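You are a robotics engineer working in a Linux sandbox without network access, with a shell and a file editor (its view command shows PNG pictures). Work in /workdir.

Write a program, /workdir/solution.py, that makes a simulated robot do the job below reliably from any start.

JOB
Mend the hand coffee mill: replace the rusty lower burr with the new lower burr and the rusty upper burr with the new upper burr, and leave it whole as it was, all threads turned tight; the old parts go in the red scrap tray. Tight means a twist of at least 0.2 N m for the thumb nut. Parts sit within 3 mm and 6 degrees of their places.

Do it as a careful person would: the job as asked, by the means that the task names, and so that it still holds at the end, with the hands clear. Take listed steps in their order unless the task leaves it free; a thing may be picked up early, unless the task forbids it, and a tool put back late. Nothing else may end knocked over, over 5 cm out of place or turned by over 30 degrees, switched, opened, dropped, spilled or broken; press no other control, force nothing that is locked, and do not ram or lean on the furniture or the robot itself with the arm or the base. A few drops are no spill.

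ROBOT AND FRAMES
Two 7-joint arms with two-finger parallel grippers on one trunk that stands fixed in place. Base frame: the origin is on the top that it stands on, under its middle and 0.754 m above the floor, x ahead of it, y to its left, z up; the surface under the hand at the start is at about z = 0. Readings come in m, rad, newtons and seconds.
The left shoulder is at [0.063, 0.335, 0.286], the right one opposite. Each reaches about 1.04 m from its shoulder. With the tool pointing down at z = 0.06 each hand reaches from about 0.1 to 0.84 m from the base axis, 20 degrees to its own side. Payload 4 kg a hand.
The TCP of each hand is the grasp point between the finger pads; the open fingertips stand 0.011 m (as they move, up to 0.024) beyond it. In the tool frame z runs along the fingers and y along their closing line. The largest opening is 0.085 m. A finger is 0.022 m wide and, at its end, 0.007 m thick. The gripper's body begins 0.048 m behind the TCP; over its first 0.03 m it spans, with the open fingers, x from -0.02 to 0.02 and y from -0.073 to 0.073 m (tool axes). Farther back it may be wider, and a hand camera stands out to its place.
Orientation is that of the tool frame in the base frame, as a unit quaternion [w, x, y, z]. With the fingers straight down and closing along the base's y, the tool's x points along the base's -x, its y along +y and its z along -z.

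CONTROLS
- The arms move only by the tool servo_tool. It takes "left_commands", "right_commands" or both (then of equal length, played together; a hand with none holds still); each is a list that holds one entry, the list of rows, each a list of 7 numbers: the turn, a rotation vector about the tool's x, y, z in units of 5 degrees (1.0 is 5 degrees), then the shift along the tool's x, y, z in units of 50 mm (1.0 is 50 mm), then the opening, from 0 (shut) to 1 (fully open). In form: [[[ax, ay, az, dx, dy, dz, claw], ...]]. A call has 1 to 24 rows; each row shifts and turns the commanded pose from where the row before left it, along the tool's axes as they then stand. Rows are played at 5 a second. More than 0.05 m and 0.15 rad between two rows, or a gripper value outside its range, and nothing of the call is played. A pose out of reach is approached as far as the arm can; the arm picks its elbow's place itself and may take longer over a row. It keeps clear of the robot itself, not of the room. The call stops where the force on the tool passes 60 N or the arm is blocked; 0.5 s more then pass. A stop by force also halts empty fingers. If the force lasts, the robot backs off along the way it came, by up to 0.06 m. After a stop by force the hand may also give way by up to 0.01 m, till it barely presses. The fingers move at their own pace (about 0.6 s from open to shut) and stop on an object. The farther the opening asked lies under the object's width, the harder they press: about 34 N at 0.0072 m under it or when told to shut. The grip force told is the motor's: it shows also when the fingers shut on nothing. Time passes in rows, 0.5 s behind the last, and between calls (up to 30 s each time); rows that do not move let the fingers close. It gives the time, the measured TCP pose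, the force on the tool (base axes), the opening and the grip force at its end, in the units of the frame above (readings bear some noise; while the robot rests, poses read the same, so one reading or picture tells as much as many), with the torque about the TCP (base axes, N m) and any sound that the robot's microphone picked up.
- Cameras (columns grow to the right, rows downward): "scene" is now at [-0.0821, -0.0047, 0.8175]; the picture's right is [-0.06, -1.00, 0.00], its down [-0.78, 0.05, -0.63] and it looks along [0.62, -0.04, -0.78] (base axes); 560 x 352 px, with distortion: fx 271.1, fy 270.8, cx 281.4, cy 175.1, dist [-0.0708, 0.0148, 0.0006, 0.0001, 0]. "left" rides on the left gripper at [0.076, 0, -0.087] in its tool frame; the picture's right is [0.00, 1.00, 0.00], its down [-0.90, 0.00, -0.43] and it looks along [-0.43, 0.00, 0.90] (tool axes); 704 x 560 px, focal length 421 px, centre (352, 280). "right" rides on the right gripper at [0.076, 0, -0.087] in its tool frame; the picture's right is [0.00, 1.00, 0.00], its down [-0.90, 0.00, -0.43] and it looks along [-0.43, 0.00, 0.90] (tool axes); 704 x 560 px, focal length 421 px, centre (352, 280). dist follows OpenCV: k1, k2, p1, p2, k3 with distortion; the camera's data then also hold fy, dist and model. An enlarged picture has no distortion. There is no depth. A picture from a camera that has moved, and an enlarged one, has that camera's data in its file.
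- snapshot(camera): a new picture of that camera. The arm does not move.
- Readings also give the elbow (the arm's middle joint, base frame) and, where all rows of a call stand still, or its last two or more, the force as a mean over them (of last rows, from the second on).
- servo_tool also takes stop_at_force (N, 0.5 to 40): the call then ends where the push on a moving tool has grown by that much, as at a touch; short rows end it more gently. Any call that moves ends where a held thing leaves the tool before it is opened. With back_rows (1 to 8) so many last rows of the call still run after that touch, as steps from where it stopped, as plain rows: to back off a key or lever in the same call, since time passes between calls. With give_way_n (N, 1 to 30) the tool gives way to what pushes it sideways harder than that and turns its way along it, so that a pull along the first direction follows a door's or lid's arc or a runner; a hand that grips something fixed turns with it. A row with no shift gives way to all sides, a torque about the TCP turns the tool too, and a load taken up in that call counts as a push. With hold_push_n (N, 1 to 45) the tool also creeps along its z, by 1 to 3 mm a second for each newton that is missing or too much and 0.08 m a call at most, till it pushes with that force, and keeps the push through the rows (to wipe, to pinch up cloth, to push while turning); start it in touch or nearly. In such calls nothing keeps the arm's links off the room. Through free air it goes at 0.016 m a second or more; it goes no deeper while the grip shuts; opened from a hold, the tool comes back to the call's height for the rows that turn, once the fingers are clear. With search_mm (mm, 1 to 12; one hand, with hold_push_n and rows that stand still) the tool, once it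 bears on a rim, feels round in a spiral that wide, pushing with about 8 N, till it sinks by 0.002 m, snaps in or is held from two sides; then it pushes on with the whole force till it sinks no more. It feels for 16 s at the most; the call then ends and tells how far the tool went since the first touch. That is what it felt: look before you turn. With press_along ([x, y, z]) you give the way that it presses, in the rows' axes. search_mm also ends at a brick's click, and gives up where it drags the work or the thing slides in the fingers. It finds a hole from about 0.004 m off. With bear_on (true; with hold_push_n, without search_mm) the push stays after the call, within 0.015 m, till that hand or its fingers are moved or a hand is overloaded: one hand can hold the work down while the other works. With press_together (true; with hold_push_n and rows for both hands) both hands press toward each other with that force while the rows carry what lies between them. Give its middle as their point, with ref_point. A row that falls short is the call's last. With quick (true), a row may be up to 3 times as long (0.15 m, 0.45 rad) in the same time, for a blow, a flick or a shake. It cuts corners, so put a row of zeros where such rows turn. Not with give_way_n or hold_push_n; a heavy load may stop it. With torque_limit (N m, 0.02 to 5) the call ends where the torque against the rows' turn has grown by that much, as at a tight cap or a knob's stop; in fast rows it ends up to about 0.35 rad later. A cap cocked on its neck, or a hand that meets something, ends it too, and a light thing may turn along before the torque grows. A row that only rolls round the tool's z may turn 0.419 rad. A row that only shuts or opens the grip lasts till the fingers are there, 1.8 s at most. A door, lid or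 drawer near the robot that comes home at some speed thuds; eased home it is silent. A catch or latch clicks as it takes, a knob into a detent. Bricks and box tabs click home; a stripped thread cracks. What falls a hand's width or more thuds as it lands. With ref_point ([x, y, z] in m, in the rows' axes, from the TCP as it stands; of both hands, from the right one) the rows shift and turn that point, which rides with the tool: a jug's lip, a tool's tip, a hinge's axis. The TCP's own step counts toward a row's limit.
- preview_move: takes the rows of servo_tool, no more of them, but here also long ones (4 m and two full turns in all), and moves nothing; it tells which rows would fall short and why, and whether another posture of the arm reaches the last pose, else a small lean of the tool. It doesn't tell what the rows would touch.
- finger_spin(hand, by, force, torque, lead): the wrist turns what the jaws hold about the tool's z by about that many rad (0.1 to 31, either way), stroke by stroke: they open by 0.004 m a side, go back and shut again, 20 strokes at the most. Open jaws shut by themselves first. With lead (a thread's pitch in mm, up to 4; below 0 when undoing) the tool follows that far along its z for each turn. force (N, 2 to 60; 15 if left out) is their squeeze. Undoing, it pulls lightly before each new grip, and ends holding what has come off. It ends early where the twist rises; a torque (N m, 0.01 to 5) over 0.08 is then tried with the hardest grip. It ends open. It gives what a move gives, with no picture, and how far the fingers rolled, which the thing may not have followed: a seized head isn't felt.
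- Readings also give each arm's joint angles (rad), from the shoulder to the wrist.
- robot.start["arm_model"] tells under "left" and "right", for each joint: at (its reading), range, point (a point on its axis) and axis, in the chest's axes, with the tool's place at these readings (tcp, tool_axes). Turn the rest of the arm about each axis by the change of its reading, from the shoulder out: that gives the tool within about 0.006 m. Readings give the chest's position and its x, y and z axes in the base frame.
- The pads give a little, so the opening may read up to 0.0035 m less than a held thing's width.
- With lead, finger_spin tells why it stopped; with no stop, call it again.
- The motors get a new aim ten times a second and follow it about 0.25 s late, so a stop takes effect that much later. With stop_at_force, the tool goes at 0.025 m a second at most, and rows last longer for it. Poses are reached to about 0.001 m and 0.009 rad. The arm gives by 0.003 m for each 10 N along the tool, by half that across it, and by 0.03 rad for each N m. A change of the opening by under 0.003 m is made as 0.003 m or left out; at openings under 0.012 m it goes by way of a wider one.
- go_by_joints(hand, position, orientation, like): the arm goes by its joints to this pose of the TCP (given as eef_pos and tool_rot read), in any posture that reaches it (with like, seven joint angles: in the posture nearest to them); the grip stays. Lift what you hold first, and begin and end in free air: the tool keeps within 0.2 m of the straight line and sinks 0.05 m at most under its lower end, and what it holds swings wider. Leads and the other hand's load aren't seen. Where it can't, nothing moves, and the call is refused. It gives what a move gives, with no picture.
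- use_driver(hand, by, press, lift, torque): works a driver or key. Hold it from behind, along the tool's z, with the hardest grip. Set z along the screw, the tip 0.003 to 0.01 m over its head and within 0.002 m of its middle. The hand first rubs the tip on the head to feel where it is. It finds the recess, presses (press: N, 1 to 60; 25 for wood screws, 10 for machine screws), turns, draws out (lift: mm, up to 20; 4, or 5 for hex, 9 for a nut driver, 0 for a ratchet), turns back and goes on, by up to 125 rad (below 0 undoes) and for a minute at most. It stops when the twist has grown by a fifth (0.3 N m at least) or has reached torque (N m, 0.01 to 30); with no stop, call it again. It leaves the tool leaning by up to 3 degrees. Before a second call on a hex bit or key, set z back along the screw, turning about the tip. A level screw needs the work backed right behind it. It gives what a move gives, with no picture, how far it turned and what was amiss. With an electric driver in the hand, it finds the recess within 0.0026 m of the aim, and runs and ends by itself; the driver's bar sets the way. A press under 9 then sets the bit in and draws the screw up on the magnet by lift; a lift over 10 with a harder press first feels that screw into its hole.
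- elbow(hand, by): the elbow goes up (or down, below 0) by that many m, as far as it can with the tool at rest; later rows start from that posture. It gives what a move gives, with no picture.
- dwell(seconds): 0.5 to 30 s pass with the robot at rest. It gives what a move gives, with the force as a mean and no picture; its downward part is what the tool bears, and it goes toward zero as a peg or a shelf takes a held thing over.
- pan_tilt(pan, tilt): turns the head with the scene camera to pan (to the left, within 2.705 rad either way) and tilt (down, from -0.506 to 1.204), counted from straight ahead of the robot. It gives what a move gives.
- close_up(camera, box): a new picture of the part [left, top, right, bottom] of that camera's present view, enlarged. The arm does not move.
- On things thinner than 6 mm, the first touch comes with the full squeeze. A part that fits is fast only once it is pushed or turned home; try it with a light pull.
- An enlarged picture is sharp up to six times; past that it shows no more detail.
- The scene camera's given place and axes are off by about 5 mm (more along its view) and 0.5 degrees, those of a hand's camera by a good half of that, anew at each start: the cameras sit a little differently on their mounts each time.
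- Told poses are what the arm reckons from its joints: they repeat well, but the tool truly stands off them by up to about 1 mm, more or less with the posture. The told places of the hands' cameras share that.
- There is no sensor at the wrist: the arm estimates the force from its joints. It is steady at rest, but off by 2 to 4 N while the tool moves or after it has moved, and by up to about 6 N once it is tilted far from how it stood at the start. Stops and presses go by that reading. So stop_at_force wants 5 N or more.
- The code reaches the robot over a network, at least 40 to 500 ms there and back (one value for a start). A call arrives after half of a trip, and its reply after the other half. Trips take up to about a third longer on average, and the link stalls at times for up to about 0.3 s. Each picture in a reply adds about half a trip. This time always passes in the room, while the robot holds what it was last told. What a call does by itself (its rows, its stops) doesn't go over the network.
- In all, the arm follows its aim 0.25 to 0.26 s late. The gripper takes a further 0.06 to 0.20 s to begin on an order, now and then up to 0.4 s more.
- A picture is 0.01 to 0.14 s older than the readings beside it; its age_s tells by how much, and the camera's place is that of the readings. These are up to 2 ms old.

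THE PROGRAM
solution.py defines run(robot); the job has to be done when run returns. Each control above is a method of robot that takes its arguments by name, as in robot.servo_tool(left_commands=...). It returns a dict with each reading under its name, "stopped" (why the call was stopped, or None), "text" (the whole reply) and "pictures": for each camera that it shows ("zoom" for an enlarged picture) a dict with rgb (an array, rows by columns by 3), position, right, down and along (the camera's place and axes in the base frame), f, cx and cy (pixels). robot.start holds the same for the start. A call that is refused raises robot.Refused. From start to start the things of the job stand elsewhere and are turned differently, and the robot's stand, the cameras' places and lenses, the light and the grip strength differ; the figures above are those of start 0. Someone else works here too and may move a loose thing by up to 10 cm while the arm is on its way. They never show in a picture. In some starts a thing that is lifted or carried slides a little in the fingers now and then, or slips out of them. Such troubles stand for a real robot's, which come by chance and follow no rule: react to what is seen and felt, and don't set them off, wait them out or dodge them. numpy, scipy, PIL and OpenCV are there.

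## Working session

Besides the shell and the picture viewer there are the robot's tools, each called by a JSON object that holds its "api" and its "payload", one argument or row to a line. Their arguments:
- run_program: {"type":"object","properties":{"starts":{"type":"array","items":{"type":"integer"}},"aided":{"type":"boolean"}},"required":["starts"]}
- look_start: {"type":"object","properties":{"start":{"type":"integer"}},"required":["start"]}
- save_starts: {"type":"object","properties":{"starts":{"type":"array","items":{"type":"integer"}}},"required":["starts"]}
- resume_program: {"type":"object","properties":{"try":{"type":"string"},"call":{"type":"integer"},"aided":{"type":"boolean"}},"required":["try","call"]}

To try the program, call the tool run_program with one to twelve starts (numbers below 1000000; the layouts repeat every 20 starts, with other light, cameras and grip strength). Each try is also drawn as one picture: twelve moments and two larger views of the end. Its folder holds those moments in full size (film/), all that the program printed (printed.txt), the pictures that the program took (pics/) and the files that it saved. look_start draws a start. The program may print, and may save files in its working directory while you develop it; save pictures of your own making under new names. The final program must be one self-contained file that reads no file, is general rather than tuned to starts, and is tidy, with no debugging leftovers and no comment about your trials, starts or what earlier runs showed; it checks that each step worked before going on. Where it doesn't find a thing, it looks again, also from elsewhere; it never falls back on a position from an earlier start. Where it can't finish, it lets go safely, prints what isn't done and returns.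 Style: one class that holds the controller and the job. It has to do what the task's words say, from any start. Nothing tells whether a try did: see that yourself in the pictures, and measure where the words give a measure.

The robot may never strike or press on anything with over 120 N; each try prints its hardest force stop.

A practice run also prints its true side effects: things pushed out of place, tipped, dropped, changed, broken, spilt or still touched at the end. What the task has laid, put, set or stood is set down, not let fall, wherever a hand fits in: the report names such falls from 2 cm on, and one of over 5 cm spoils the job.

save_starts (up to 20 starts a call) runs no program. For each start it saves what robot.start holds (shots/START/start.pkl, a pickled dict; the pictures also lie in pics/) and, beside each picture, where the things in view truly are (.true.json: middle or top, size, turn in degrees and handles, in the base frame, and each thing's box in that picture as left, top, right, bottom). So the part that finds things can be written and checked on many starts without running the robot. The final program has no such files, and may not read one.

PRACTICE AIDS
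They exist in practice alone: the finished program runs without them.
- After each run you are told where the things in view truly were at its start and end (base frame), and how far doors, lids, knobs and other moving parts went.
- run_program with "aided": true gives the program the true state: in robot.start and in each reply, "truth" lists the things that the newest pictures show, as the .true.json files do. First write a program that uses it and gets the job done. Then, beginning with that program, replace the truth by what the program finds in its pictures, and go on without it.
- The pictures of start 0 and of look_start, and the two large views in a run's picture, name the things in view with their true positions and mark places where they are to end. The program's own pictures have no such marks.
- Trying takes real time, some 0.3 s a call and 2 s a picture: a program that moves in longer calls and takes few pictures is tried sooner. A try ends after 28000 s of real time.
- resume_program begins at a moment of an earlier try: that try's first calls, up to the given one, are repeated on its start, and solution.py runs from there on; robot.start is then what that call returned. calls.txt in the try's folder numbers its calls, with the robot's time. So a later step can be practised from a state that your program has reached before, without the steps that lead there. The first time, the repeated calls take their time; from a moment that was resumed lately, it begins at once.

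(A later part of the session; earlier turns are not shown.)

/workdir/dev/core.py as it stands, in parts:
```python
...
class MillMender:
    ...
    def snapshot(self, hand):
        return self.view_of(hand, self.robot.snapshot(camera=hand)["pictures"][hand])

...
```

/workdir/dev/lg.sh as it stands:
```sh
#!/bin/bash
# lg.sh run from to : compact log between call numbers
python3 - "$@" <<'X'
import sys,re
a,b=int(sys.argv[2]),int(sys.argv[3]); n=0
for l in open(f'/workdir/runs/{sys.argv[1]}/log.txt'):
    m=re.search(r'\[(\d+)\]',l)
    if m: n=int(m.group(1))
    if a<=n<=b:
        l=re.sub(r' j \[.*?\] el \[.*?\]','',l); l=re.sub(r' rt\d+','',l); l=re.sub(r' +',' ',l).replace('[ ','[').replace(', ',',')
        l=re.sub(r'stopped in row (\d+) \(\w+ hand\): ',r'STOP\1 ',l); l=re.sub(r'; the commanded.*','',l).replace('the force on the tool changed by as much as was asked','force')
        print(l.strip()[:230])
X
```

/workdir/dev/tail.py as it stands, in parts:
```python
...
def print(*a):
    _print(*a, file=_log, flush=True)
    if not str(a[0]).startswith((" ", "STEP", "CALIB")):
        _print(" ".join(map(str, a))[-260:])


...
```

```bash
cd /workdir && dev/lg.sh 013_start12 380 395 | cut -c1-160; cat > solution.py <<'X'
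import numpy as np
def run(robot):
    def rows(deg, claw, n=1, **k):
        return robot.servo_tool(right_commands=[[[0,0,deg/5,0,0,0,claw]]*n], **k)
    def truth():
        t={x["name"]:x for x in robot.snapshot(camera="right")["truth"]}
        return [(k[:5],t[k]["yaw"]) for k in ("thumb nut","mill crank","coffee mill base") if k in t]
    def tz(r): return r["right_wrist_torque"][2]
    def extra(r): return [x[:150] for x in r["text"].split("\n") if not x.startswith(("left", "right", "chest", "head", "time"))]
    OPEN=0.5
    rows(-20,OPEN,4)
    print("start",truth(),tz(rows(0,0)))
    print("undo",[tz(rows(-1,0)) for _ in range(10)],truth())
    print("undo",[tz(rows(-2,0)) for _ in range(5)],truth())
    print("undo",[tz(rows(-4,0)) for _ in range(5)],truth())
    for _ in range(10):
        print("do",[tz(rows(1.25,0)) for _ in range(4)],truth())
    print("open",tz(rows(0,OPEN)),truth())
    rows(0,0); rows(-20,0,3); rows(0,OPEN); print("undone",truth())
    for t in (0.1,0.2,0.3,0.4,0.5):
        r=robot.finger_spin(hand="right",by=2.0,torque=t,lead=1.25,force=30)
        print("spin",t,extra(r),truth(),r["time"])
    for _ in range(2):
        rows(-20,OPEN,3); rows(0,0); r=rows(20,0,3); print("fast",tz(r),extra(r),tz(rows(0,OPEN)),truth())
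X
```

```text
[380] t779.0 r stroke.roll [504.1 20.8 265.1] h-2.7 e [-0.9 0.4 -0.1] [0. 0. 0.7] F [0.2,-0.8,2.1] Tz 0.15 w 0.0276
[381] t779.8 r twist.roll [504.1 20.9 265.1] h-5.5 e [-0.9 0.5 -0.1] [0.1 0. 1. ] F [-0.1,-0.9,1.0] Tz 0.23 w 0.0276
[382] t780.7 r twist.roll [504.1 20.9 265.1] h-8.4 e [-0.9 0.5 -0.1] [0.1 -0.1 1.1] F [-1.1,-0.6,0.4] Tz 0.35 w 0.0276
[383] t781.5 r twist.roll [504.1 21. 265.1] h-11.4 e [-0.9 0.6 -0.1] [0.1 -0.1 1.1] F [-0.4,0.4,1.7] Tz 0.36 w 0.0276
[384] t782.5 r twist.roll [504.1 21. 265.1] h-14.3 e [-0.9 0.6 -0.1] [0.1 -0.1 1.2] F [0.3,1.3,1.6] Tz 0.42 w 0.0276
[385] t783.3 r twist.roll [504.1 21. 265.1] h-17.4 e [-0.9 0.6 -0.1] [0.1 -0.1 1.1] F [0.4,0.9,1.0] Tz 0.38 w 0.0276
[386] t784.2 r twist.roll [504. 21.1 265.1] h-20.1 e [-1. 0.7 -0.1] [0.1 -0.1 1.3] F [1.1,0.4,0.7] Tz 0.53 w 0.0276
[387] t785.4 r twist.fingers [504.2 20.7 265. ] h-21.2 e [-0.8 0.3 -0.2] [0.1 -0.1 0.3] F [1.0,1.0,0.3] Tz 0.05 w 0.0416
TWIST 0.39 gap 0.16 TRUE [0.505,0.02,0.247] [0.238,0.256] yaw 74.0 tilt 0 TRUE [0.503,0.063,0.246] [0.224,0.268] yaw 93.0 tilt 0
[389] t786.5 r travel.move [503.9 20.1 310. ] h-21.3 e [-1.1 -0.3 -0. ] [0.1 -0.1 0.1] F [-0.7,0.8,0.9] Tz 0.05 w 0.0416
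[392] t793.9 r measure_crank.travel [496.8 -9. 374. ] h70.0 e [0.1 -0.3 0.6] [-0.2 0.1 -0. ] F [0.6,-1.1,2.3] Tz 0.19 w 0.0416
TURNED board [504.4 20.3 224. ] lean 0.0 yaw -87.3 [(0.75,-87),(0.74,-87),(0.73,-87),(0.42,-88),(0.38,166)]
STEP withdraw () call 393 cpu 14
[394] t799.1 r stand_by.travel [450.1 -370.2 360.3] h59.9 e [0.1 -0.2 0.3] [-0.1 0.2 -0.1] F [2.2,1.2,1.2] Tz 0.25 w 0.0416
The mill is mended.
```

```bash
cd /workdir && wc -l dev/core.py && sed -n 1,420p dev/core.py
```

```text
1041 dev/core.py
"""Mend a hand coffee mill: take it apart, swap both burrs and build it up again.

All parts sit on one upright shaft. Burrs and housing are held with the hand
tilted, so that the shaft passes in front of the palm. Things are found by
fitting their edges to the pictures of the hand cameras.

Poses are 4 x 4 matrices in the base frame; lengths are in m, angles in degrees.
A thing's origin is the middle of its foot (for the crank: of its hub).
"""
from types import SimpleNamespace

import cv2
import numpy as np
from numpy.linalg import inv, norm
from scipy.ndimage import gaussian_filter1d
from scipy.spatial import Delaunay, cKDTree
from scipy.spatial.transform import Rotation

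MM = 0.001
UP = np.array([0.0, 0.0, 1.0])


def shift(x=0.0, y=0.0, z=0.0):
    pose = np.eye(4)
    pose[:3, 3] = x, y, z
    return pose


def turn(x=0.0, y=0.0, z=0.0):
    pose = np.eye(4)
    pose[:3, :3] = Rotation.from_rotvec([x, y, z], degrees=True).as_matrix()
    return pose


def turn_of(pose):
    return Rotation.from_matrix(pose[:3, :3]).as_rotvec(degrees=True)


def yaw_of(pose):
    return np.degrees(np.arctan2(-pose[0, 1], pose[1, 1]))


def lean_of(pose):
    return np.degrees(np.arccos(np.clip(pose[2, 2], -1, 1)))


def wrap(angle):
    return (angle + 180) % 360 - 180


def apply(pose, points):
    return points @ pose[:3, :3].T + pose[:3, 3]


def nudge(pose, by, angles=(0, 0, 0)):
    """Shift a pose and turn it about its own origin, both in base axes."""
    return shift(*(pose[:3, 3] + by)) @ turn(*angles) @ shift(*-pose[:3, 3]) @ pose


def attitude(heading, tilt):
    """Tool with its camera toward the heading, the fingers tilted that way."""
    return turn(z=heading) @ turn(y=-tilt) @ turn(x=180)


def ring(radius, z, count=48, wall=0, x=0):
    """Points, tangents and facing of a round edge, given in mm.

    A top edge faces up; one at the foot of a wall faces out (1) or in (-1).
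    """
    angles = np.linspace(0, 2 * np.pi, count, endpoint=False)
    out = np.column_stack([np.cos(angles), np.sin(angles), np.zeros(count)])
    facing = wall * out if wall else np.tile(UP, (count, 1))
    return np.stack([(radius * out + [x, 0, z]) * MM, np.cross(UP, out), facing], 1)


def line(start, end, count=20, wall=0):
    """The same for a straight edge; the outside lies to its right."""
    along = np.subtract(end, start) / norm(np.subtract(end, start))
    facing = wall * np.cross(along, UP) if wall else UP
    return np.array([[p * MM, along, facing] for p in np.linspace(start, end, count)])


def oblong(x, y, z, count=20, wall=0):
    """The same for an oblong with these half sides, less its corners."""
    u, v = x - 9, y - 9
    return np.vstack([line((s * u, s * y, z), (-s * u, s * y, z), count, wall) for s in (-1, 1)]
                     + [line((s * x, -s * v, z), (s * x, s * v, z), count, wall) for s in (-1, 1)])


def shape(edges, face=None, bulk=(), sag=0, tilt=0, tcp=(0, 0, 0), yaws=(0,), snug=0, **more):
    """A thing's edges, points of its own colour and points the hand must avoid."""
    sagging = turn(y=-sag)[:3, :3].T
    return SimpleNamespace(
        edges=np.vstack(edges) @ sagging, face=np.vstack(face or edges)[:, 0] @ sagging,
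        bulk=np.vstack([*edges, *bulk])[:, 0] @ sagging, sag=sag, tilt=tilt, yaws=yaws,
        grip=shift(*np.multiply(tcp, MM)) @ attitude(0, tilt), snug=snug, **more)


def rusty(burr):
    return SimpleNamespace(**{**vars(burr), "colour": "rust"})


# seat: height of a part's foot over the mill's foot; foot: radius it stands on;
# sag: how it tips when loose; tilt, tcp, width, opening: how it is gripped;
# aside: how far from the mill it waits; back: how far it is held back to see past it;
# snug: how much its measured place tells about the shaft's.
LOWER_BURR = shape(
    [ring(27.9, 12.3, 72), ring(28, 0, wall=1), ring(5.5, 12, 32), ring(5.5, 0, 16, -1)],
    [ring(23, 12, 16), ring(13, 12, 8)], colour="steel", seat=0.104, foot=0.027, snug=0.4,
    tilt=50, tcp=(-6.5, 0, 23), width=0.055, opening=0.074, aside=0.17, back=0.14)
UPPER_BURR = shape(
    [ring(28, 12, 72), ring(28, 1, wall=1), ring(13, 22, 24), ring(5.5, 22, 32)],
    [ring(23, 12, 16), ring(10, 22, 8)], colour="steel", seat=0.117, foot=0.027, snug=0.4,
    tilt=50, tcp=(-6.5, 0, 23), width=0.055, opening=0.074, aside=0.17, back=0.14)
HOUSING = shape(
    [ring(27, 70), ring(20.7, 70), ring(39, 44), ring(39, 0, wall=1)],
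    [ring(34, 48, 16), ring(24, 70, 8)], colour="iron", seat=0.092, foot=0.039,
    tilt=50, tcp=(-6.5, 0, 76.5), width=0.054, opening=0.076, aside=0.28, back=0.14)
HOPPER = shape(
    [ring(44.9, 54, 72), ring(41.9, 54, 72), ring(44.9, 38, 24, 1)],
    [ring(42, 54, 16), ring(30, 54, 8)], colour="brass", seat=0.152, foot=0.02,
    tcp=(0, -42.8, 65), width=0.0045, opening=0.016, aside=0.15, back=0.04)
CRANK_ARM = shape(
    [line((-15, side, 11.5), (-66, side, 11.5), 40) for side in (-7, 7)],
    bulk=[ring(13, 44, 12, x=-83)])
CRANK = shape(
    [ring(9, 14, 32), ring(4.35, 14, 32), ring(9, 0, 16, 1), CRANK_ARM.edges],
    [ring(6.5, 14, 8), line((-14, 0, 12), (-60, 0, 12), 10)], [ring(13, 44, 12, x=-83)],
    colour="iron", seat=0.212, foot=0.009, snug=0.8, sag=2, yaws=range(0, 360, 8),
    tcp=(-21, 0, 26.5), width=0.014, opening=0.036, aside=0.28, back=0)
NUT = shape(
    [ring(14.1, 16.5, 64), ring(14.2, 4, 64, 1)], [ring(11, 17, 12), ring(5, 18, 6)],
    colour="brass", seat=0.226, foot=0.0075, snug=0.8,
    tcp=(0, 0, 27.5), width=0.028, opening=0.042, aside=0.11, back=0)
TRAY = shape(
    [oblong(75, 45, 25, wall=-1), oblong(75, 45, 1.5, wall=1), oblong(72, 42, 25, 10, 1)],
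    [oblong(69, 39, 26, 6)], colour="red", foot=0.045, yaws=range(0, 180, 6))
BASE = shape(
    [ring(49.8, 92, 64), ring(34.2, 97.5, 48)], [ring(44, 92, 24)],
    [ring(88, 88), ring(106, 12), ring(5, 238, 4)], colour="iron", seat=0.0, snug=0.2)
BOARD = shape([oblong(120, 340, 0, 60)])

SHAPES = {
    "base": BASE, "rusty lower burr": rusty(LOWER_BURR), "rusty upper burr": rusty(UPPER_BURR),
    "housing": HOUSING, "hopper": HOPPER, "crank": CRANK, "thumb nut": NUT,
    "new lower burr": LOWER_BURR, "new upper burr": UPPER_BURR, "tray": TRAY}
MILL = list(SHAPES)[:7]

STEPS = [
    ("right", "thumb nut", "bench"), ("right", "crank", "bench"),
    ("left", "hopper", "bench"), ("left", "housing", "bench"),
    ("left", "rusty upper burr", "tray"), ("left", "rusty lower burr", "tray"),
    ("right", "new lower burr", "mill"), ("right", "new upper burr", "mill"),
    ("left", "housing", "mill"), ("left", "hopper", "mill"),
    ("right", "crank", "mill"), ("right", "thumb nut", "mill")]

SIDE = {"left": 1, "right": -1}
OTHER = {"left": "right", "right": "left"}
HEADING = {"left": -90, "right": 70}
SHOULDER = np.array([0.063, 0.335])
FULL_OPENING = 0.085
BOARD_TOP = 0.012
BOARD_HALF = np.array([0.12, 0.34])
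TRAY_FLOOR = 0.004
SHAFT_SHOULDER = 0.224
SHAFT_TOP = 0.25
THREAD_PITCH = 0.00125
THREAD_LENGTH = 0.005
STROKE = (-110, 190)
TWIST_WANTED = 0.4
TWIST_NEEDED = 0.27
PLACE_TOLERANCE = 0.003
YAW_TOLERANCE = 6.0
ATTEMPTS = 8


class MillMender:
    def __init__(self, robot):
        self.robot = robot
        self.reading = robot.start
        self.held = None
        self.busy = "right"
        self.attempt = 0
        self.mishap = False
        self.aim = {hand: self.tool(hand) for hand in SIDE}
        self.opening = dict.fromkeys(SIDE, FULL_OPENING)
        self.first_view = {hand: self.view_of(hand, robot.start["pictures"][hand]) for hand in SIDE}
        self.camera_error = {hand: np.eye(4) for hand in SIDE}
        self.place = {name: "mill" if name in MILL else "bench" for name in SHAPES}
        self.pose = {name: shift(z=BOARD_TOP + SHAPES[name].seat) for name in MILL}
        self.board = None
        self.crank_yaw = None
        self.crank_drag = -2.0
        self.nut_gap = 0.0
        self.height_doubt = 0.005
        self.last_view = None

    # ---------------------------------------------------------------- moving

    def tool(self, hand):
        w, x, y, z = self.reading[hand + "_tool_rot"]
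        pose = shift(*self.reading[hand + "_eef_pos"])
        pose[:3, :3] = Rotation.from_quat([x, y, z, w]).as_matrix()
        return pose

    def width(self, hand):
        return self.reading[hand + "_gripper_width"]

    @staticmethod
    def heading(hand, tool):
        """The tool's heading, counted within the range of that wrist."""
        middle = -40 * SIDE[hand]
        return middle + wrap(yaw_of(tool) + 180 - middle)

    def path(self, hand, start, goal, step, turn_step=7.5):
        """Poses on the way to the goal, turning the way that the wrist can."""
        swivel = self.heading(hand, goal) - self.heading(hand, start)
        swing = turn_of(inv(turn(z=swivel) @ start) @ goal)
        way = goal[:3, 3] - start[:3, 3]
        count = 1 + int(max(norm(way) / step, np.hypot(swivel, norm(swing)) / turn_step))
        return [nudge(start, k * way, (0, 0, k * swivel)) @ turn(*k * swing)
                for k in np.arange(1, count + 1) / count]

    def play(self, hand, poses, **options):
        """Lead the tool through the poses; tell whether it got to the last one."""
        claw = min(1.0, self.opening[hand] / FULL_OPENING)
        steps = [inv(a) @ b for a, b in zip([self.aim[hand], *poses], poses)]
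        rows = np.round([[*turn_of(s) / 5, *s[:3, 3] / 0.05, claw] for s in steps], 6)
        for first in range(0, len(rows), 24):
            commands = {hand + "_commands": [rows[first:first + 24].tolist()]}
            self.reading = self.robot.servo_tool(**commands, **options)
            through = not self.reading["stopped"] and "out of reach" not in self.reading["text"]
            if not through:
                break
        self.aim[hand] = poses[-1] if through else self.tool(hand)
        self.follow_held(hand)
        return through

    def follow_held(self, hand):
        """Keep track of the part in the fingers and notice when it is gone."""
        self.busy = hand
        if not self.held or self.held.hand != hand:
            return
        name = self.held.name
        self.pose[name] = self.tool(hand) @ self.held.pose
        if ("left the tool" in (self.reading["stopped"] or "")
                or self.width(hand) < 0.4 * SHAPES[name].width):
            self.note_release()
            raise RuntimeError(f"the {name} slipped out of the fingers")

    def move(self, hand, goal):
        """Move in a straight line through free air."""
        if not self.play(hand, self.path(hand, self.aim[hand], goal, 0.03 if self.held else 0.045)):
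            raise RuntimeError(f"the {hand} hand did not get where it should")

    def swing(self, hand, goal):
        """Move by the joints, in short stretches, keeping the elbow up."""
        side = SIDE[hand]
        upright = max(goal[2, 2], self.aim[hand][2, 2]) < -0.99
        for pose in self.path(hand, self.aim[hand], goal, 0.45, 360 if upright else 45):
            x, y = pose[:2, 3] - SHOULDER * (1, side)
            bearing = np.arctan2(y, x)
            wrist = np.radians(self.heading(hand, pose)) - bearing
            self.reading = self.robot.go_by_joints(
                hand=hand, position=pose[:3, 3].tolist(),
                orientation=np.roll(Rotation.from_matrix(pose[:3, :3]).as_quat(), 1).tolist(),
                like=[-side * bearing, 0.4, 0, 1.5, 0, 1.2, -side * wrist])
            self.aim[hand] = self.tool(hand) if self.reading["stopped"] else pose
            self.follow_held(hand)
            if self.reading["stopped"]:
                raise RuntimeError(f"the {hand} hand did not get where it should")

    def travel(self, hand, goal):
        """Go up, across over everything on the bench, and down to the goal."""
        start, level = self.aim[hand], self.safe_height()
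        turning = norm(turn_of(inv(start) @ goal)) > 18
        if turning or norm((goal - start)[:2, 3]) > 0.03:
            if start[2, 3] < level - 0.003:
                self.move(hand, shift(z=level - start[2, 3]) @ start)
            across = self.move if self.held and not turning else self.swing
            across(hand, shift(z=max(0, level - goal[2, 3])) @ goal)
        if not np.allclose(self.aim[hand], goal, atol=1e-4):
            self.move(hand, goal)

    def safe_height(self):
        hanging = 0.035
        if self.held:
            hanging = max(hanging, (self.aim[self.held.hand] - self.pose[self.held.name])[2, 3])
        return SHAFT_TOP + 0.025 + hanging

    def feel(self, hand, by, ledges=(), force=7):
        """Move straight up or down until something resists; tell whether nothing did.

        The hand slows down at the ledges, the distances where a touch is likely.
        """
        start, gone, poses = self.aim[hand], 0.0, []
        while not poses or gone < abs(by):
            slow = any(abs(gone - abs(ledge)) < 0.008 for ledge in ledges)
            gone = min(abs(by), gone + (0.0015 if slow else 0.005))
            poses.append(shift(z=np.sign(by) * gone) @ start)
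        free = self.play(hand, poses, stop_at_force=force)
        if "on the row's line" in self.reading["text"]:
            self.aim[hand] = shift(z=(self.tool(hand) - start)[2, 3]) @ start
        return free

    def roll(self, hand, angle, pitch=0.0, **options):
        """Turn the tool about its own axis, following a thread of that pitch."""
        angles = np.linspace(0, angle, 2 + int(abs(angle) / 23))[1:]
        poses = [self.aim[hand] @ turn(z=a) @ shift(z=pitch * a / 360) for a in angles]
        return self.play(hand, poses, **options)

    def fingers(self, hand, opening):
        self.opening[hand] = opening
        self.play(hand, [self.aim[hand]])

    def stand_by(self, hand):
        """Take a hand out of the other one's way."""
        goal = shift(0.45, 0.37 * SIDE[hand], 0.36) @ attitude(-60 * SIDE[hand], 25)
        if norm((goal - self.aim[hand])[:3, 3]) > 0.02:
            self.travel(hand, goal)

    @staticmethod
    def hand_boxes(opening):
        """Low and high corners of boxes round fingers, palm, camera and wrist."""
        half = opening / 2
        tip = np.sqrt(0.0571 ** 2 - (half - 0.0055) ** 2) - 0.0328
        finger = np.array([
            [(-0.011, half, tip - 0.038), (0.011, half + 0.007, tip)],
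            [(-0.008, half, tip - 0.042), (0.008, half + 0.014, tip - 0.006)],
            [(-0.018, half - 0.001, tip - 0.075), (0.018, half + 0.034, tip - 0.041)]])
        boxes = np.sort([
            *finger, *finger * [1, -1, 1],
            [(-0.02, -0.07, -0.09), (0.02, 0.07, -0.048)],
            [(-0.056, -0.04, -0.15), (0.04, 0.04, -0.083)],
            [(0.06, -0.025, -0.125), (0.098, 0.025, -0.095)],
            [(-0.05, -0.05, -0.36), (0.05, 0.05, -0.15)]], axis=1)
        return boxes[:, 0], boxes[:, 1]

    # ---------------------------------------------------------------- seeing

    def view_of(self, hand, picture):
        told = shift(*picture["position"])
        axes = np.column_stack([picture[key] for key in ("right", "down", "along")])
        told[:3, :3] = Rotation.from_matrix(axes).as_matrix()
        image = np.log(cv2.GaussianBlur(np.float32(picture["rgb"]), (0, 0), 0.7) + 10)
        return SimpleNamespace(
            hand=hand, image=image, told=told, tool=self.tool(hand), opening=self.width(hand),
            focus=picture["f"], centre=np.array([picture["cx"], picture["cy"]]) - 0.5,
            load=self.bulk(self.held.name) if self.held else None)

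    def camera(self, view):
        return view.told @ self.camera_error[view.hand]

    def project(self, view, points):
        local = apply(inv(self.camera(view)), points)
        return view.centre + view.focus * local[..., :2] / np.maximum(local[..., 2:], 0.01)

    @staticmethod
    def sample(image, pixels):
        x, y = np.float32(pixels[..., 0]), np.float32(pixels[..., 1])
        return cv2.remap(image, x, y, cv2.INTER_LINEAR, borderMode=cv2.BORDER_REPLICATE)

    def snapshot(self, hand):
        return self.view_of(hand, self.robot.snapshot(camera=hand)["pictures"][hand])

    def camera_mount(self, hand):
        return inv(self.first_view[hand].tool) @ self.first_view[hand].told

    def viewpoint(self, hand, target, heading, tilt, distance):
        """The tool pose from which the camera looks at the target."""
        tool = attitude(heading, tilt)
        return shift(*target - apply(tool @ self.camera_mount(hand), distance * UP)) @ tool

    def close_up(self, hand, points, margin=0.014):
        """An enlarged picture that takes in the points."""
        now = SimpleNamespace(**vars(self.first_view[hand]))
        now.told = self.tool(hand) @ self.camera_mount(hand)
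        size = np.array(now.image.shape[1::-1])
        pixels = np.clip(self.project(now, points), 0, size)
        low, high = pixels.min(0), pixels.max(0)
        border = margin * now.focus / norm(points.mean(0) - now.told[:3, 3])
        half = size / 2 * np.clip(((high - low + 2 * border) / size).max(), 0.2, 0.9)
        middle = np.clip((low + high) / 2, half, size - half)
        box = [int(round(v)) for v in (*middle - half, *middle + half)]
        picture = self.robot.close_up(camera=hand, box=box)["pictures"]["zoom"]
        self.last_view = self.view_of(hand, picture)
        return self.last_view

    def in_sight(self, view, points):
        """Which points lie in the picture and are not hidden by the fingers or their load."""
        pixels = self.project(view, points)
        inside = ((pixels > 4) & (pixels < np.array(view.image.shape[1::-1]) - 5)).all(1)
        if view.load is not None:
            inside &= Delaunay(self.project(view, view.load)).find_simplex(pixels) < 0
        eye = (inv(view.tool) @ self.camera(view))[:3, 3]
        rays = apply(inv(view.tool), points)[:, None] - eye + 1e-9
        low, high = (corners[:6] - eye for corners in self.hand_boxes(view.opening))
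        a, b = (low - 0.001) / rays, (high + 0.001) / rays
        enter, leave = np.minimum(a, b).max(2), np.maximum(a, b).min(2)
        return inside & ~((enter < leave) & (enter < 1) & (leave > 0)).any(1)

    def edges_near(self, view, kind, pose, band):
        """Look across each visible edge point for the four strongest picture edges.

        Gives how each point moves across its edge with the pose, and the
        distances (in m at the thing) and strengths of those picture edges.
        """
        points = apply(pose, kind.edges[:, 0])
        tangents, facing = (kind.edges[:, k] @ pose[:3, :3].T for k in (1, 2))
        eye = self.camera(view)[:3, 3]
        seen = self.in_sight(view, points) & (((eye - points) * facing).sum(1) > 0.005)
        if seen.sum() < 12:
            return np.zeros((0, 6)), np.zeros((0, 4)), np.zeros((0, 4)), np.zeros(0)
        points, tangents = points[seen], tangents[seen]
        pixel = apply(inv(self.camera(view)), points)[:, 2].mean() / view.focus
        pixels = self.project(view, points)
        along = self.project(view, points + 1e-4 * tangents) - pixels
        along /= norm(along, axis=1, keepdims=True)
        across = along[:, ::-1] * [1, -1]
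        motions = [*np.eye(3), *(np.cross(np.radians(a), points - pose[:3, 3]) for a in np.eye(3))]
```

```bash
cd /workdir && sed -n 420,800p dev/core.py
```

```text
        motions = [*np.eye(3), *(np.cross(np.radians(a), points - pose[:3, 3]) for a in np.eye(3))]
        slopes = np.column_stack([
            ((self.project(view, points + 1e-4 * m) - pixels) * across).sum(1) for m in motions])
        span = int(band / pixel) + 5
        scan = pixels[:, None] + np.arange(-span, span + 1)[:, None] * across[:, None]
        profile = np.mean([self.sample(view.image, scan + k * along[:, None])
                           for k in (-3, -1.5, 0, 1.5, 3)], axis=0)
        change = norm(gaussian_filter1d(profile, 0.8, axis=1, order=1), axis=2)
        before, here, after = change[:, :-2], change[:, 1:-1], change[:, 2:]
        peaks = np.where((here > before) & (here >= after), here, 0)
        fine = np.clip((after - before) / (2 * (2 * here - before - after) + 1e-9), -0.5, 0.5)
        best = np.argsort(-peaks, axis=1)[:, :4]
        offsets = best + 1 - span + np.take_along_axis(fine, best, 1)
        height = np.take_along_axis(peaks, best, 1)
        strength = height ** 2 / (height ** 2 + max(0.015, 3 * np.percentile(change, 30)) ** 2)
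        slack = np.full(len(points), max(0.9 * pixel, 0.3 * MM))
        return slopes * 1e4 * pixel, offsets * pixel, strength, slack

    def fit(self, views, kind, guess, slide=0.005, rise=0.0003, lean=0.2, spin=0.0):
        """Fit a shape to pictures, within the given doubt about its pose.

        Gives the pose and the share of its edges that the pictures bear out.
        """
        doubt = np.array([slide, slide, rise, lean, lean, spin])
        random = np.random.default_rng(0)
        total, pose = np.zeros(6), guess
        for band in (1.6 * slide, 0.5 * slide, 0.15 * slide):
            found = [self.edges_near(view, kind, pose, max(band, MM)) for view in views]
            slopes, offsets, strength, slack = (np.concatenate(part) for part in zip(*found))
            if len(slopes) < 20:
                return guess, 0.0
            slack = np.maximum(slack, 0.06 * band)[:, None]
            slopes, offsets = slopes * doubt / slack, offsets / slack
            odds = strength.ravel().astype(float) ** 2 + 1e-9
            draws = random.choice(odds.size, (400, 5), p=odds / odds.sum())
            steps = self.solve(slopes[draws // 4], offsets.ravel()[draws], 1.0, total)
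            steps[0] = 0
            for keep in (20, 10, 5, 3, 1, 1):
                misses = offsets - (steps @ slopes.T)[:, :, None]
                match = strength * np.exp(-misses ** 2 / 2)
                merit = match.max(2).mean(1) - 0.006 * ((total + steps) ** 2).sum(1)
                match = match[np.argsort(-merit)[:keep]]
                targets = offsets[np.arange(len(offsets)), match.argmax(2)]
                steps = self.solve(slopes[None], targets, 0.3 * match.max(2)[:, :, None], total)
            total = total + steps[0]
            pose = nudge(guess, (total * doubt)[:3], (total * doubt)[3:])
        return pose, float(match.max(2).mean())

    @staticmethod
    def solve(slopes, targets, weights, so_far):
        """Many weighted least-squares steps at once, each drawn toward the first guess."""
        weighted = np.swapaxes(slopes * weights, 1, 2)
        return np.linalg.solve(weighted @ slopes + np.eye(6),
                               weighted @ targets[:, :, None] - so_far[:, None])[:, :, 0]

    @staticmethod
    def colour_mask(view, colour):
        red, green, blue = np.moveaxis(view.image, 2, 0)
        grey = np.abs(red - blue) < 0.3
        light = green - np.percentile(green, 65)
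        return np.float32({
            "steel": grey & (light > -0.5), "iron": grey & (light < -0.25),
            "brass": (green - blue > 0.55) & (red - green < 0.5),
            "rust": (red - green > 0.27) & (np.abs(green - blue - 0.4) < 0.17) & (light < -0.2),
            "red": (red - green > 0.55) & (green - blue < 0.2)}[colour])

    def spots(self, view, kind, level, count=4):
        """Poses at that level where the picture has a patch of the shape's colour and size."""
        mask = self.colour_mask(view, kind.colour)
        rows, columns = np.nonzero(mask[::3, ::3])
        camera = self.camera(view)
        pixels = (3 * np.column_stack([columns, rows]) - view.centre) / view.focus
        rays = np.column_stack([pixels, np.ones(len(rows))]) @ camera[:3, :3].T
        rays = rays[rays[:, 2] < -0.4][:30000]
        if not len(rays):
            return []
        depth = (level + kind.face[0, 2] - camera[2, 3]) / rays[:, 2:]
        anchors = camera[:3, 3] + depth * rays
        around = self.surroundings(kind)
        found = []
        for yaw in kind.yaws:
            face, rim = apply(turn(z=yaw), kind.face), apply(turn(z=yaw), around)
            places = anchors - face[0]
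            inner, outer = (self.sample(mask, self.project(view, places[:, None] + p)).mean(1)
                            for p in (face, rim))
            merit = inner - 0.7 * outer
            for _ in range(count):
                best = places[merit.argmax()]
                if merit.max() > 0.42:
                    tied = (merit > merit.max() - 0.03) & (norm(places - best, axis=1) < 0.015)
                    found.append((merit.max(), shift(*places[tied].mean(0)) @ turn(z=yaw)))
                merit[norm(places - best, axis=1) < 0.03] = 0
        return [pose for _, pose in sorted(found, key=lambda item: -item[0])[:count]]

    @staticmethod
    def surroundings(kind):
        """Points a little outside the outline of a shape."""
        outward = ring(1, 0, 16, wall=1)[:, 2]
        return kind.bulk[(kind.bulk @ outward.T).argmax(0)] + 0.008 * outward

    def teeth(self, view, pose):
        """How strongly the top of a burr shows its 24 teeth."""
        points = np.array([ring(r, 12.3, 240)[:, 0] for r in np.arange(18, 26.5, 0.25)])
        light = self.sample(view.image[:, :, 1], self.project(view, apply(pose, points))).mean(0)
        fine, coarse = (gaussian_filter1d(light, blur, mode="wrap") for blur in (0.8, 4))
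        return float(np.median(np.ptp((fine - coarse).reshape(24, 10), axis=1)))

    def coloured(self, view, kind, pose):
        """The share of a shape's visible face that has its colour."""
        face = apply(pose, kind.face)
        pixels = self.project(view, face[self.in_sight(view, face)])
        mask = self.colour_mask(view, kind.colour)
        return self.sample(mask, pixels[None]).mean() if len(pixels) else 0.0

    # ------------------------------------------------------ where things are

    def bulk(self, name):
        return apply(self.pose[name], SHAPES[name].bulk)

    def things_at(self, place):
        return [name for name in self.pose if self.place[name] == place]

    def landmark(self):
        """The part by which the mill is best measured as it now stands."""
        return next(name for name in ("hopper", "housing", "base") if self.place[name] == "mill")

    def seat(self, name):
        """Where a part sits on the mill."""
        height = SHAPES[name].seat + (self.nut_gap if name == "thumb nut" else 0)
        return shift(*self.pose["base"][:3, 3] + height * UP)

    def off_axis(self, pose):
        return norm((pose - self.pose["base"])[:2, 3])

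    def beyond_board(self, points, inset=0.0):
        """Level vectors from the board's edge, moved inward by the inset, out to the points."""
        local = apply(inv(self.board), points)[..., :2]
        half = BOARD_HALF - inset
        return (local - np.clip(local, -half, half)) @ self.board[:2, :2].T

    def over_tray(self, name, pose):
        if name == "tray" or "tray" not in self.pose:
            return False
        return (np.abs((inv(self.pose["tray"]) @ pose)[:2, 3]) < (0.056, 0.026)).all()

    def resting_poses(self, name, guess):
        """How a thing can lie about there: on the board, beside it or leaning on its edge."""
        spot, upright = shift(*guess[:2, 3]), turn(z=yaw_of(guess))
        if self.over_tray(name, guess):
            return [shift(z=self.pose["tray"][2, 3] + TRAY_FLOOR) @ spot @ upright]
        doubt, foot, poses = 0.01, SHAPES[name].foot, []
        out = self.beyond_board(guess[:3, 3], doubt)
        gap = norm(out) - doubt
        if gap < doubt:
            poses.append(shift(z=BOARD_TOP))
        if gap > foot - doubt:
            poses.append(shift())
        if -doubt < gap < foot + doubt:
            lean = np.arctan(BOARD_TOP / (0.95 * foot + np.clip(gap, 0, foot)))
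            axis = np.cross(UP, [*out / norm(out), 0])
            poses.append(shift(z=foot * np.sin(lean)) @ turn(*np.degrees(lean) * axis))
        return [spot @ pose @ upright for pose in poses]

    def note_axis(self, axis, trust=1.0):
        """Move the mill, with all that sits on it, toward a measured place of its shaft."""
        by = trust * (axis - self.pose["base"][:2, 3])
        for part in self.things_at("mill"):
            self.pose[part] = shift(*by) @ self.pose[part]

    def note(self, name, pose, place):
        """Record a measured pose. What sits on the mill or in the tray moves with it."""
        self.place[name] = place
        if place == "mill":
            moved = self.off_axis(pose) > 0.004
            self.note_axis(pose[:2, 3], 1.0 if moved else SHAPES[name].snug)
            if name != "base":
                self.pose[name] = shift(*pose[:2, 3], self.seat(name)[2, 3]) @ turn(z=yaw_of(pose))
            return
        for part in self.things_at(name):
            self.pose[part] = shift(*(pose - self.pose[name])[:3, 3]) @ self.pose[part]
        self.pose[name] = pose
        if self.over_tray(name, pose):
            self.place[name] = "tray"

    def note_release(self):
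        """The held part now lies under where it left the fingers."""
        name, self.held = self.held.name, None
        pose = self.pose[name]
        if self.off_axis(pose) < 0.008:
            self.note(name, self.seat(name) @ turn(z=yaw_of(pose)), "mill")
        else:
            self.note(name, self.resting_poses(name, pose)[0], "bench")

    # --------------------------------------------------------------- finding

    def recognise(self, hand, name, guess, place):
        """Take a close look at the guessed pose and note the thing if it is about there."""
        kind = SHAPES[name]
        view = self.close_up(hand, apply(guess, kind.edges[:, 0]))
        poses = [guess] if place == "mill" else self.resting_poses(name, guess)
        spin = 4.0 if len(kind.yaws) > 1 else 0.0
        fits = [self.fit([view], kind, p, 0.007, self.height_doubt, 0.2 + lean_of(p) / 8, spin)
                for p in poses]
        pose, support = max(fits, key=lambda fit: fit[1])
        if support < 0.45 or (place == "bench" and self.coloured(view, kind, pose) < 0.4):
            return False
        if name.startswith("new") and place == "bench":
            if (self.teeth(view, pose) > 0.007) != (kind is LOWER_BURR):
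                return False
        self.note(name, pose, "mill" if place == "mill" else "bench")
        return True

    def pick_out(self, view, name, within=np.inf):
        """Find a thing in a picture of the bench, among the patches that are nothing else."""
        kind = SHAPES[name]
        place = "mill" if name == self.landmark() else "bench"
        level = BOARD_TOP + (kind.seat if place == "mill" else 0)
        for guess in self.spots(view, kind, level):
            near = norm((guess - self.pose.get(name, guess))[:2, 3]) < within
            if self.board is not None:
                near &= norm(self.beyond_board(guess[:3, 3])) < 0.1
            if near and self.recognise(view.hand, name, guess, place):
                return True
        return False

    def review(self, view):
        """Catch up with loose things in the picture that are no longer where they were."""
        for name in self.things_at("bench"):
            kind, pose = SHAPES[name], self.pose[name]
            visible = self.in_sight(view, apply(pose, kind.face)).mean() > 0.6
            if visible and self.coloured(view, kind, pose) < 0.5:
                self.pick_out(view, name, within=0.14)

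    def search(self, hand, *names):
        """Look down on the bench from one place after another till one of the things shows."""
        for x, y, heading in ((0.45, 0.12, 0), (0.5, 0.42, -90), (0.5, 0.1, -90), (0.62, 0.2, 0)):
            target = np.array([x, y * SIDE[hand], 0])
            self.travel(hand, self.viewpoint(hand, target, heading * SIDE[hand], 25, 0.52))
            view = self.snapshot(hand)
            if any(self.pick_out(view, name) for name in names):
                return view
        raise RuntimeError(f"the {names[0]} is nowhere to be seen")

    def find(self, hand, name, lookout):
        """Measure a thing from the lookout, which moves with it; search if it is not there."""
        for _ in range(4):
            if name in self.pose:
                before = self.pose[name].copy()
                self.travel(hand, lookout())
                if self.recognise(hand, name, before, self.place[name]):
                    if norm((self.pose[name] - before)[:3, 3]) < 0.008:
                        return
                    continue
                if self.pick_out(self.snapshot(hand), name):
                    continue
            self.search(hand, name, *([self.landmark()] if self.place[name] == "mill" else []))
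        raise RuntimeError(f"the {name} could not be measured")

    def calibrate(self, hand, attitudes):
        """Learn how the camera sits on the hand by measuring the hopper from several sides."""
        slopes, places = [], []
        for heading, tilt in attitudes:
            self.find(hand, "hopper", lambda: self.viewpoint(
                hand, self.bulk("hopper").mean(0), heading, tilt, 0.2 + 0.0007 * tilt))
            view = self.last_view
            pose, _ = self.fit([view], HOPPER, self.pose["hopper"], rise=0.01)
            rim = apply(pose, HOPPER.face).mean(0)
            axes, ray = view.told[:3, :3], apply(inv(view.told), rim)
            slopes.append(np.column_stack([
                -axes, axes @ np.cross(np.eye(3), np.radians(ray)), np.eye(3)[:, :2]]))
            places.append(rim - (BOARD_TOP + HOPPER.seat + HOPPER.face[0, 2]) * UP)
        doubt = np.array([0.003] * 3 + [0.3] * 3 + [10.0] * 2)
        system = np.vstack([*slopes, np.diag(0.0005 / doubt)])
        error = np.linalg.lstsq(system, np.concatenate([*places, np.zeros(8)]), rcond=None)[0]
        self.camera_error[hand] = shift(*error[:3]) @ turn(*error[3:6])
        self.note_axis(error[6:])
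        self.pose["hopper"] = self.seat("hopper")

    def best_turned(self, views, kind, pose, yaws, slide):
        """The best fit of a shape whose yaw is not known."""
        fits = [self.fit(views, kind, pose @ turn(z=yaw), slide, spin=5.0) for yaw in yaws]
        pose, support = max(fits, key=lambda fit: fit[1])
        if support < 0.3:
            raise RuntimeError("the mill and its board could not be made out")
        return pose

    def measure_crank(self, hand):
        """The yaw of the crank under the thumb nut."""
        seat = self.seat("crank")
        self.travel(hand, self.viewpoint(hand, seat[:3, 3], HEADING[hand], 25, 0.26))
        view = self.close_up(hand, apply(seat, ring(60, 12)[:, 0]))
        yaw = yaw_of(self.best_turned([view], CRANK_ARM, seat, range(0, 360, 4), 0.0015))
        self.pose["crank"] = seat @ turn(z=yaw)
        return yaw

    def survey(self):
        """Find the mill, calibrate both cameras on it, and find all else on the bench."""
        views = []
        for hand, attitudes in (
                ("left", ((0, 50), (30, 0), (-90, 0), (-90, 50))),
                ("right", ((-70, 0), (160, 0), (45, 0), (70, 50)))):
            self.stand_by(OTHER[hand])
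            views.append(self.search(hand, "hopper"))
            self.calibrate(hand, attitudes)
        self.height_doubt = 0.0008
        self.board = self.best_turned(views, BOARD, self.seat("base"), range(-20, 21, 5), 0.03)
        self.crank_yaw = self.measure_crank("right")
        for name in ("new lower burr", "new upper burr"):
            self.search("right", name)
        return True

    # -------------------------------------------------------------- planning

    def obstacles(self, name):
        """Points of all other things, and a fence round the unseen space before the trunk."""
        near = apply(self.board, BOARD.bulk)[:, 0].min() - 0.08
        y, z = np.meshgrid(np.arange(-0.26, 0.27, 0.04), np.arange(0, 0.29, 0.04))
        fence = np.column_stack([np.full(y.size, near), y.ravel(), z.ravel()])
        return np.vstack([fence, *(self.bulk(other) for other in self.pose if other != name)])

    def clearance(self, tool, opening, obstacles):
        """Room round the hand; less than none where it would dip into board or table."""
        low, high = self.hand_boxes(opening)
        local = apply(inv(tool), obstacles)[:, None]
        room = norm(np.maximum(np.maximum(low - local, local - high), 0), axis=2).min()
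        grid = np.stack(np.meshgrid(*[np.linspace(0, 1, 4)] * 3), -1).reshape(-1, 1, 3)
        points = apply(tool, low + grid * (high - low))
        ground = BOARD_TOP * (norm(self.beyond_board(points), axis=-1) < 0.003)
        return min(room, 0.015) + 3 * min((points[..., 2] - ground).min(), 0)

    def best_grip(self, hand, name):
        """The tool pose that takes a part, from the side where the hand has most room."""
        kind, pose = SHAPES[name], self.pose[name]
        if kind is CRANK:
            return pose @ kind.grip
        pose = pose @ turn(z=-yaw_of(pose))
        if self.place[name] != "bench":
            return pose @ turn(z=HEADING[hand]) @ kind.grip
        obstacles = self.obstacles(name)

        def merit(heading):
            room = self.clearance(pose @ turn(z=heading) @ kind.grip, kind.opening, obstacles)
            return room - 0.00002 * abs(heading - HEADING[hand])
        return pose @ turn(z=max(range(-110, 111, 5), key=merit)) @ kind.grip

    def hover(self, hand, name):
        """The pose over a part from which it is measured and then taken."""
        grip = self.best_grip(hand, name)
        lowest = self.safe_height() if self.place[name] == "mill" else 0
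        return shift(z=max(0.06, lowest - grip[2, 3])) @ grip

    def destination(self, hand, name, goal):
        """The pose in which a part is to be put down."""
        kind = SHAPES[name]
        upright = turn(z=self.crank_yaw - self.crank_drag if kind is CRANK else HEADING[hand])
        if goal == "mill":
            seat = self.seat(name)
            if kind is HOPPER:
                seat[:2, 3] = (seat + self.pose["housing"])[:2, 3] / 2
            return seat @ upright @ turn(y=kind.sag)
        if goal == "tray":
            tray = self.pose["tray"]
            tray = tray @ turn(z=180 * (abs(wrap(yaw_of(tray) - HEADING[hand])) > 90))
            taken = sum((inv(tray) @ self.pose[part])[0, 3] for part in self.things_at("tray"))
            return tray @ shift(-0.034 if taken > 0 else 0.034, 0, TRAY_FLOOR + 0.006) @ turn(y=13)
        obstacles = self.obstacles(name)
        plan = cKDTree(obstacles[:, :2])
        wish = self.pose["base"][:3, 3] + (-0.1, kind.aside * SIDE[hand], 0)

        def merit(pose):
            outline = apply(pose, kind.bulk)
            return (min(plan.query(outline[:, :2])[0].min(), 0.022)
                    + self.clearance(pose @ kind.grip, kind.opening, obstacles[::3])
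                    - 2 * norm(self.beyond_board(outline, 0.008), axis=1).max()
                    - 0.05 * norm(pose[:3, 3] - wish))
        spots = [shift(*wish + (x, y, 0)) @ upright
                 for x in np.arange(-0.02, 0.21, 0.02) for y in np.arange(-0.16, 0.17, 0.02)]
        filled = [Delaunay(self.bulk(other)[:, :2]) for other in self.pose if other != name]
        return max((spot for spot in spots
                    if all(area.find_simplex(spot[:2, 3]) < 0 for area in filled)), key=merit)
```

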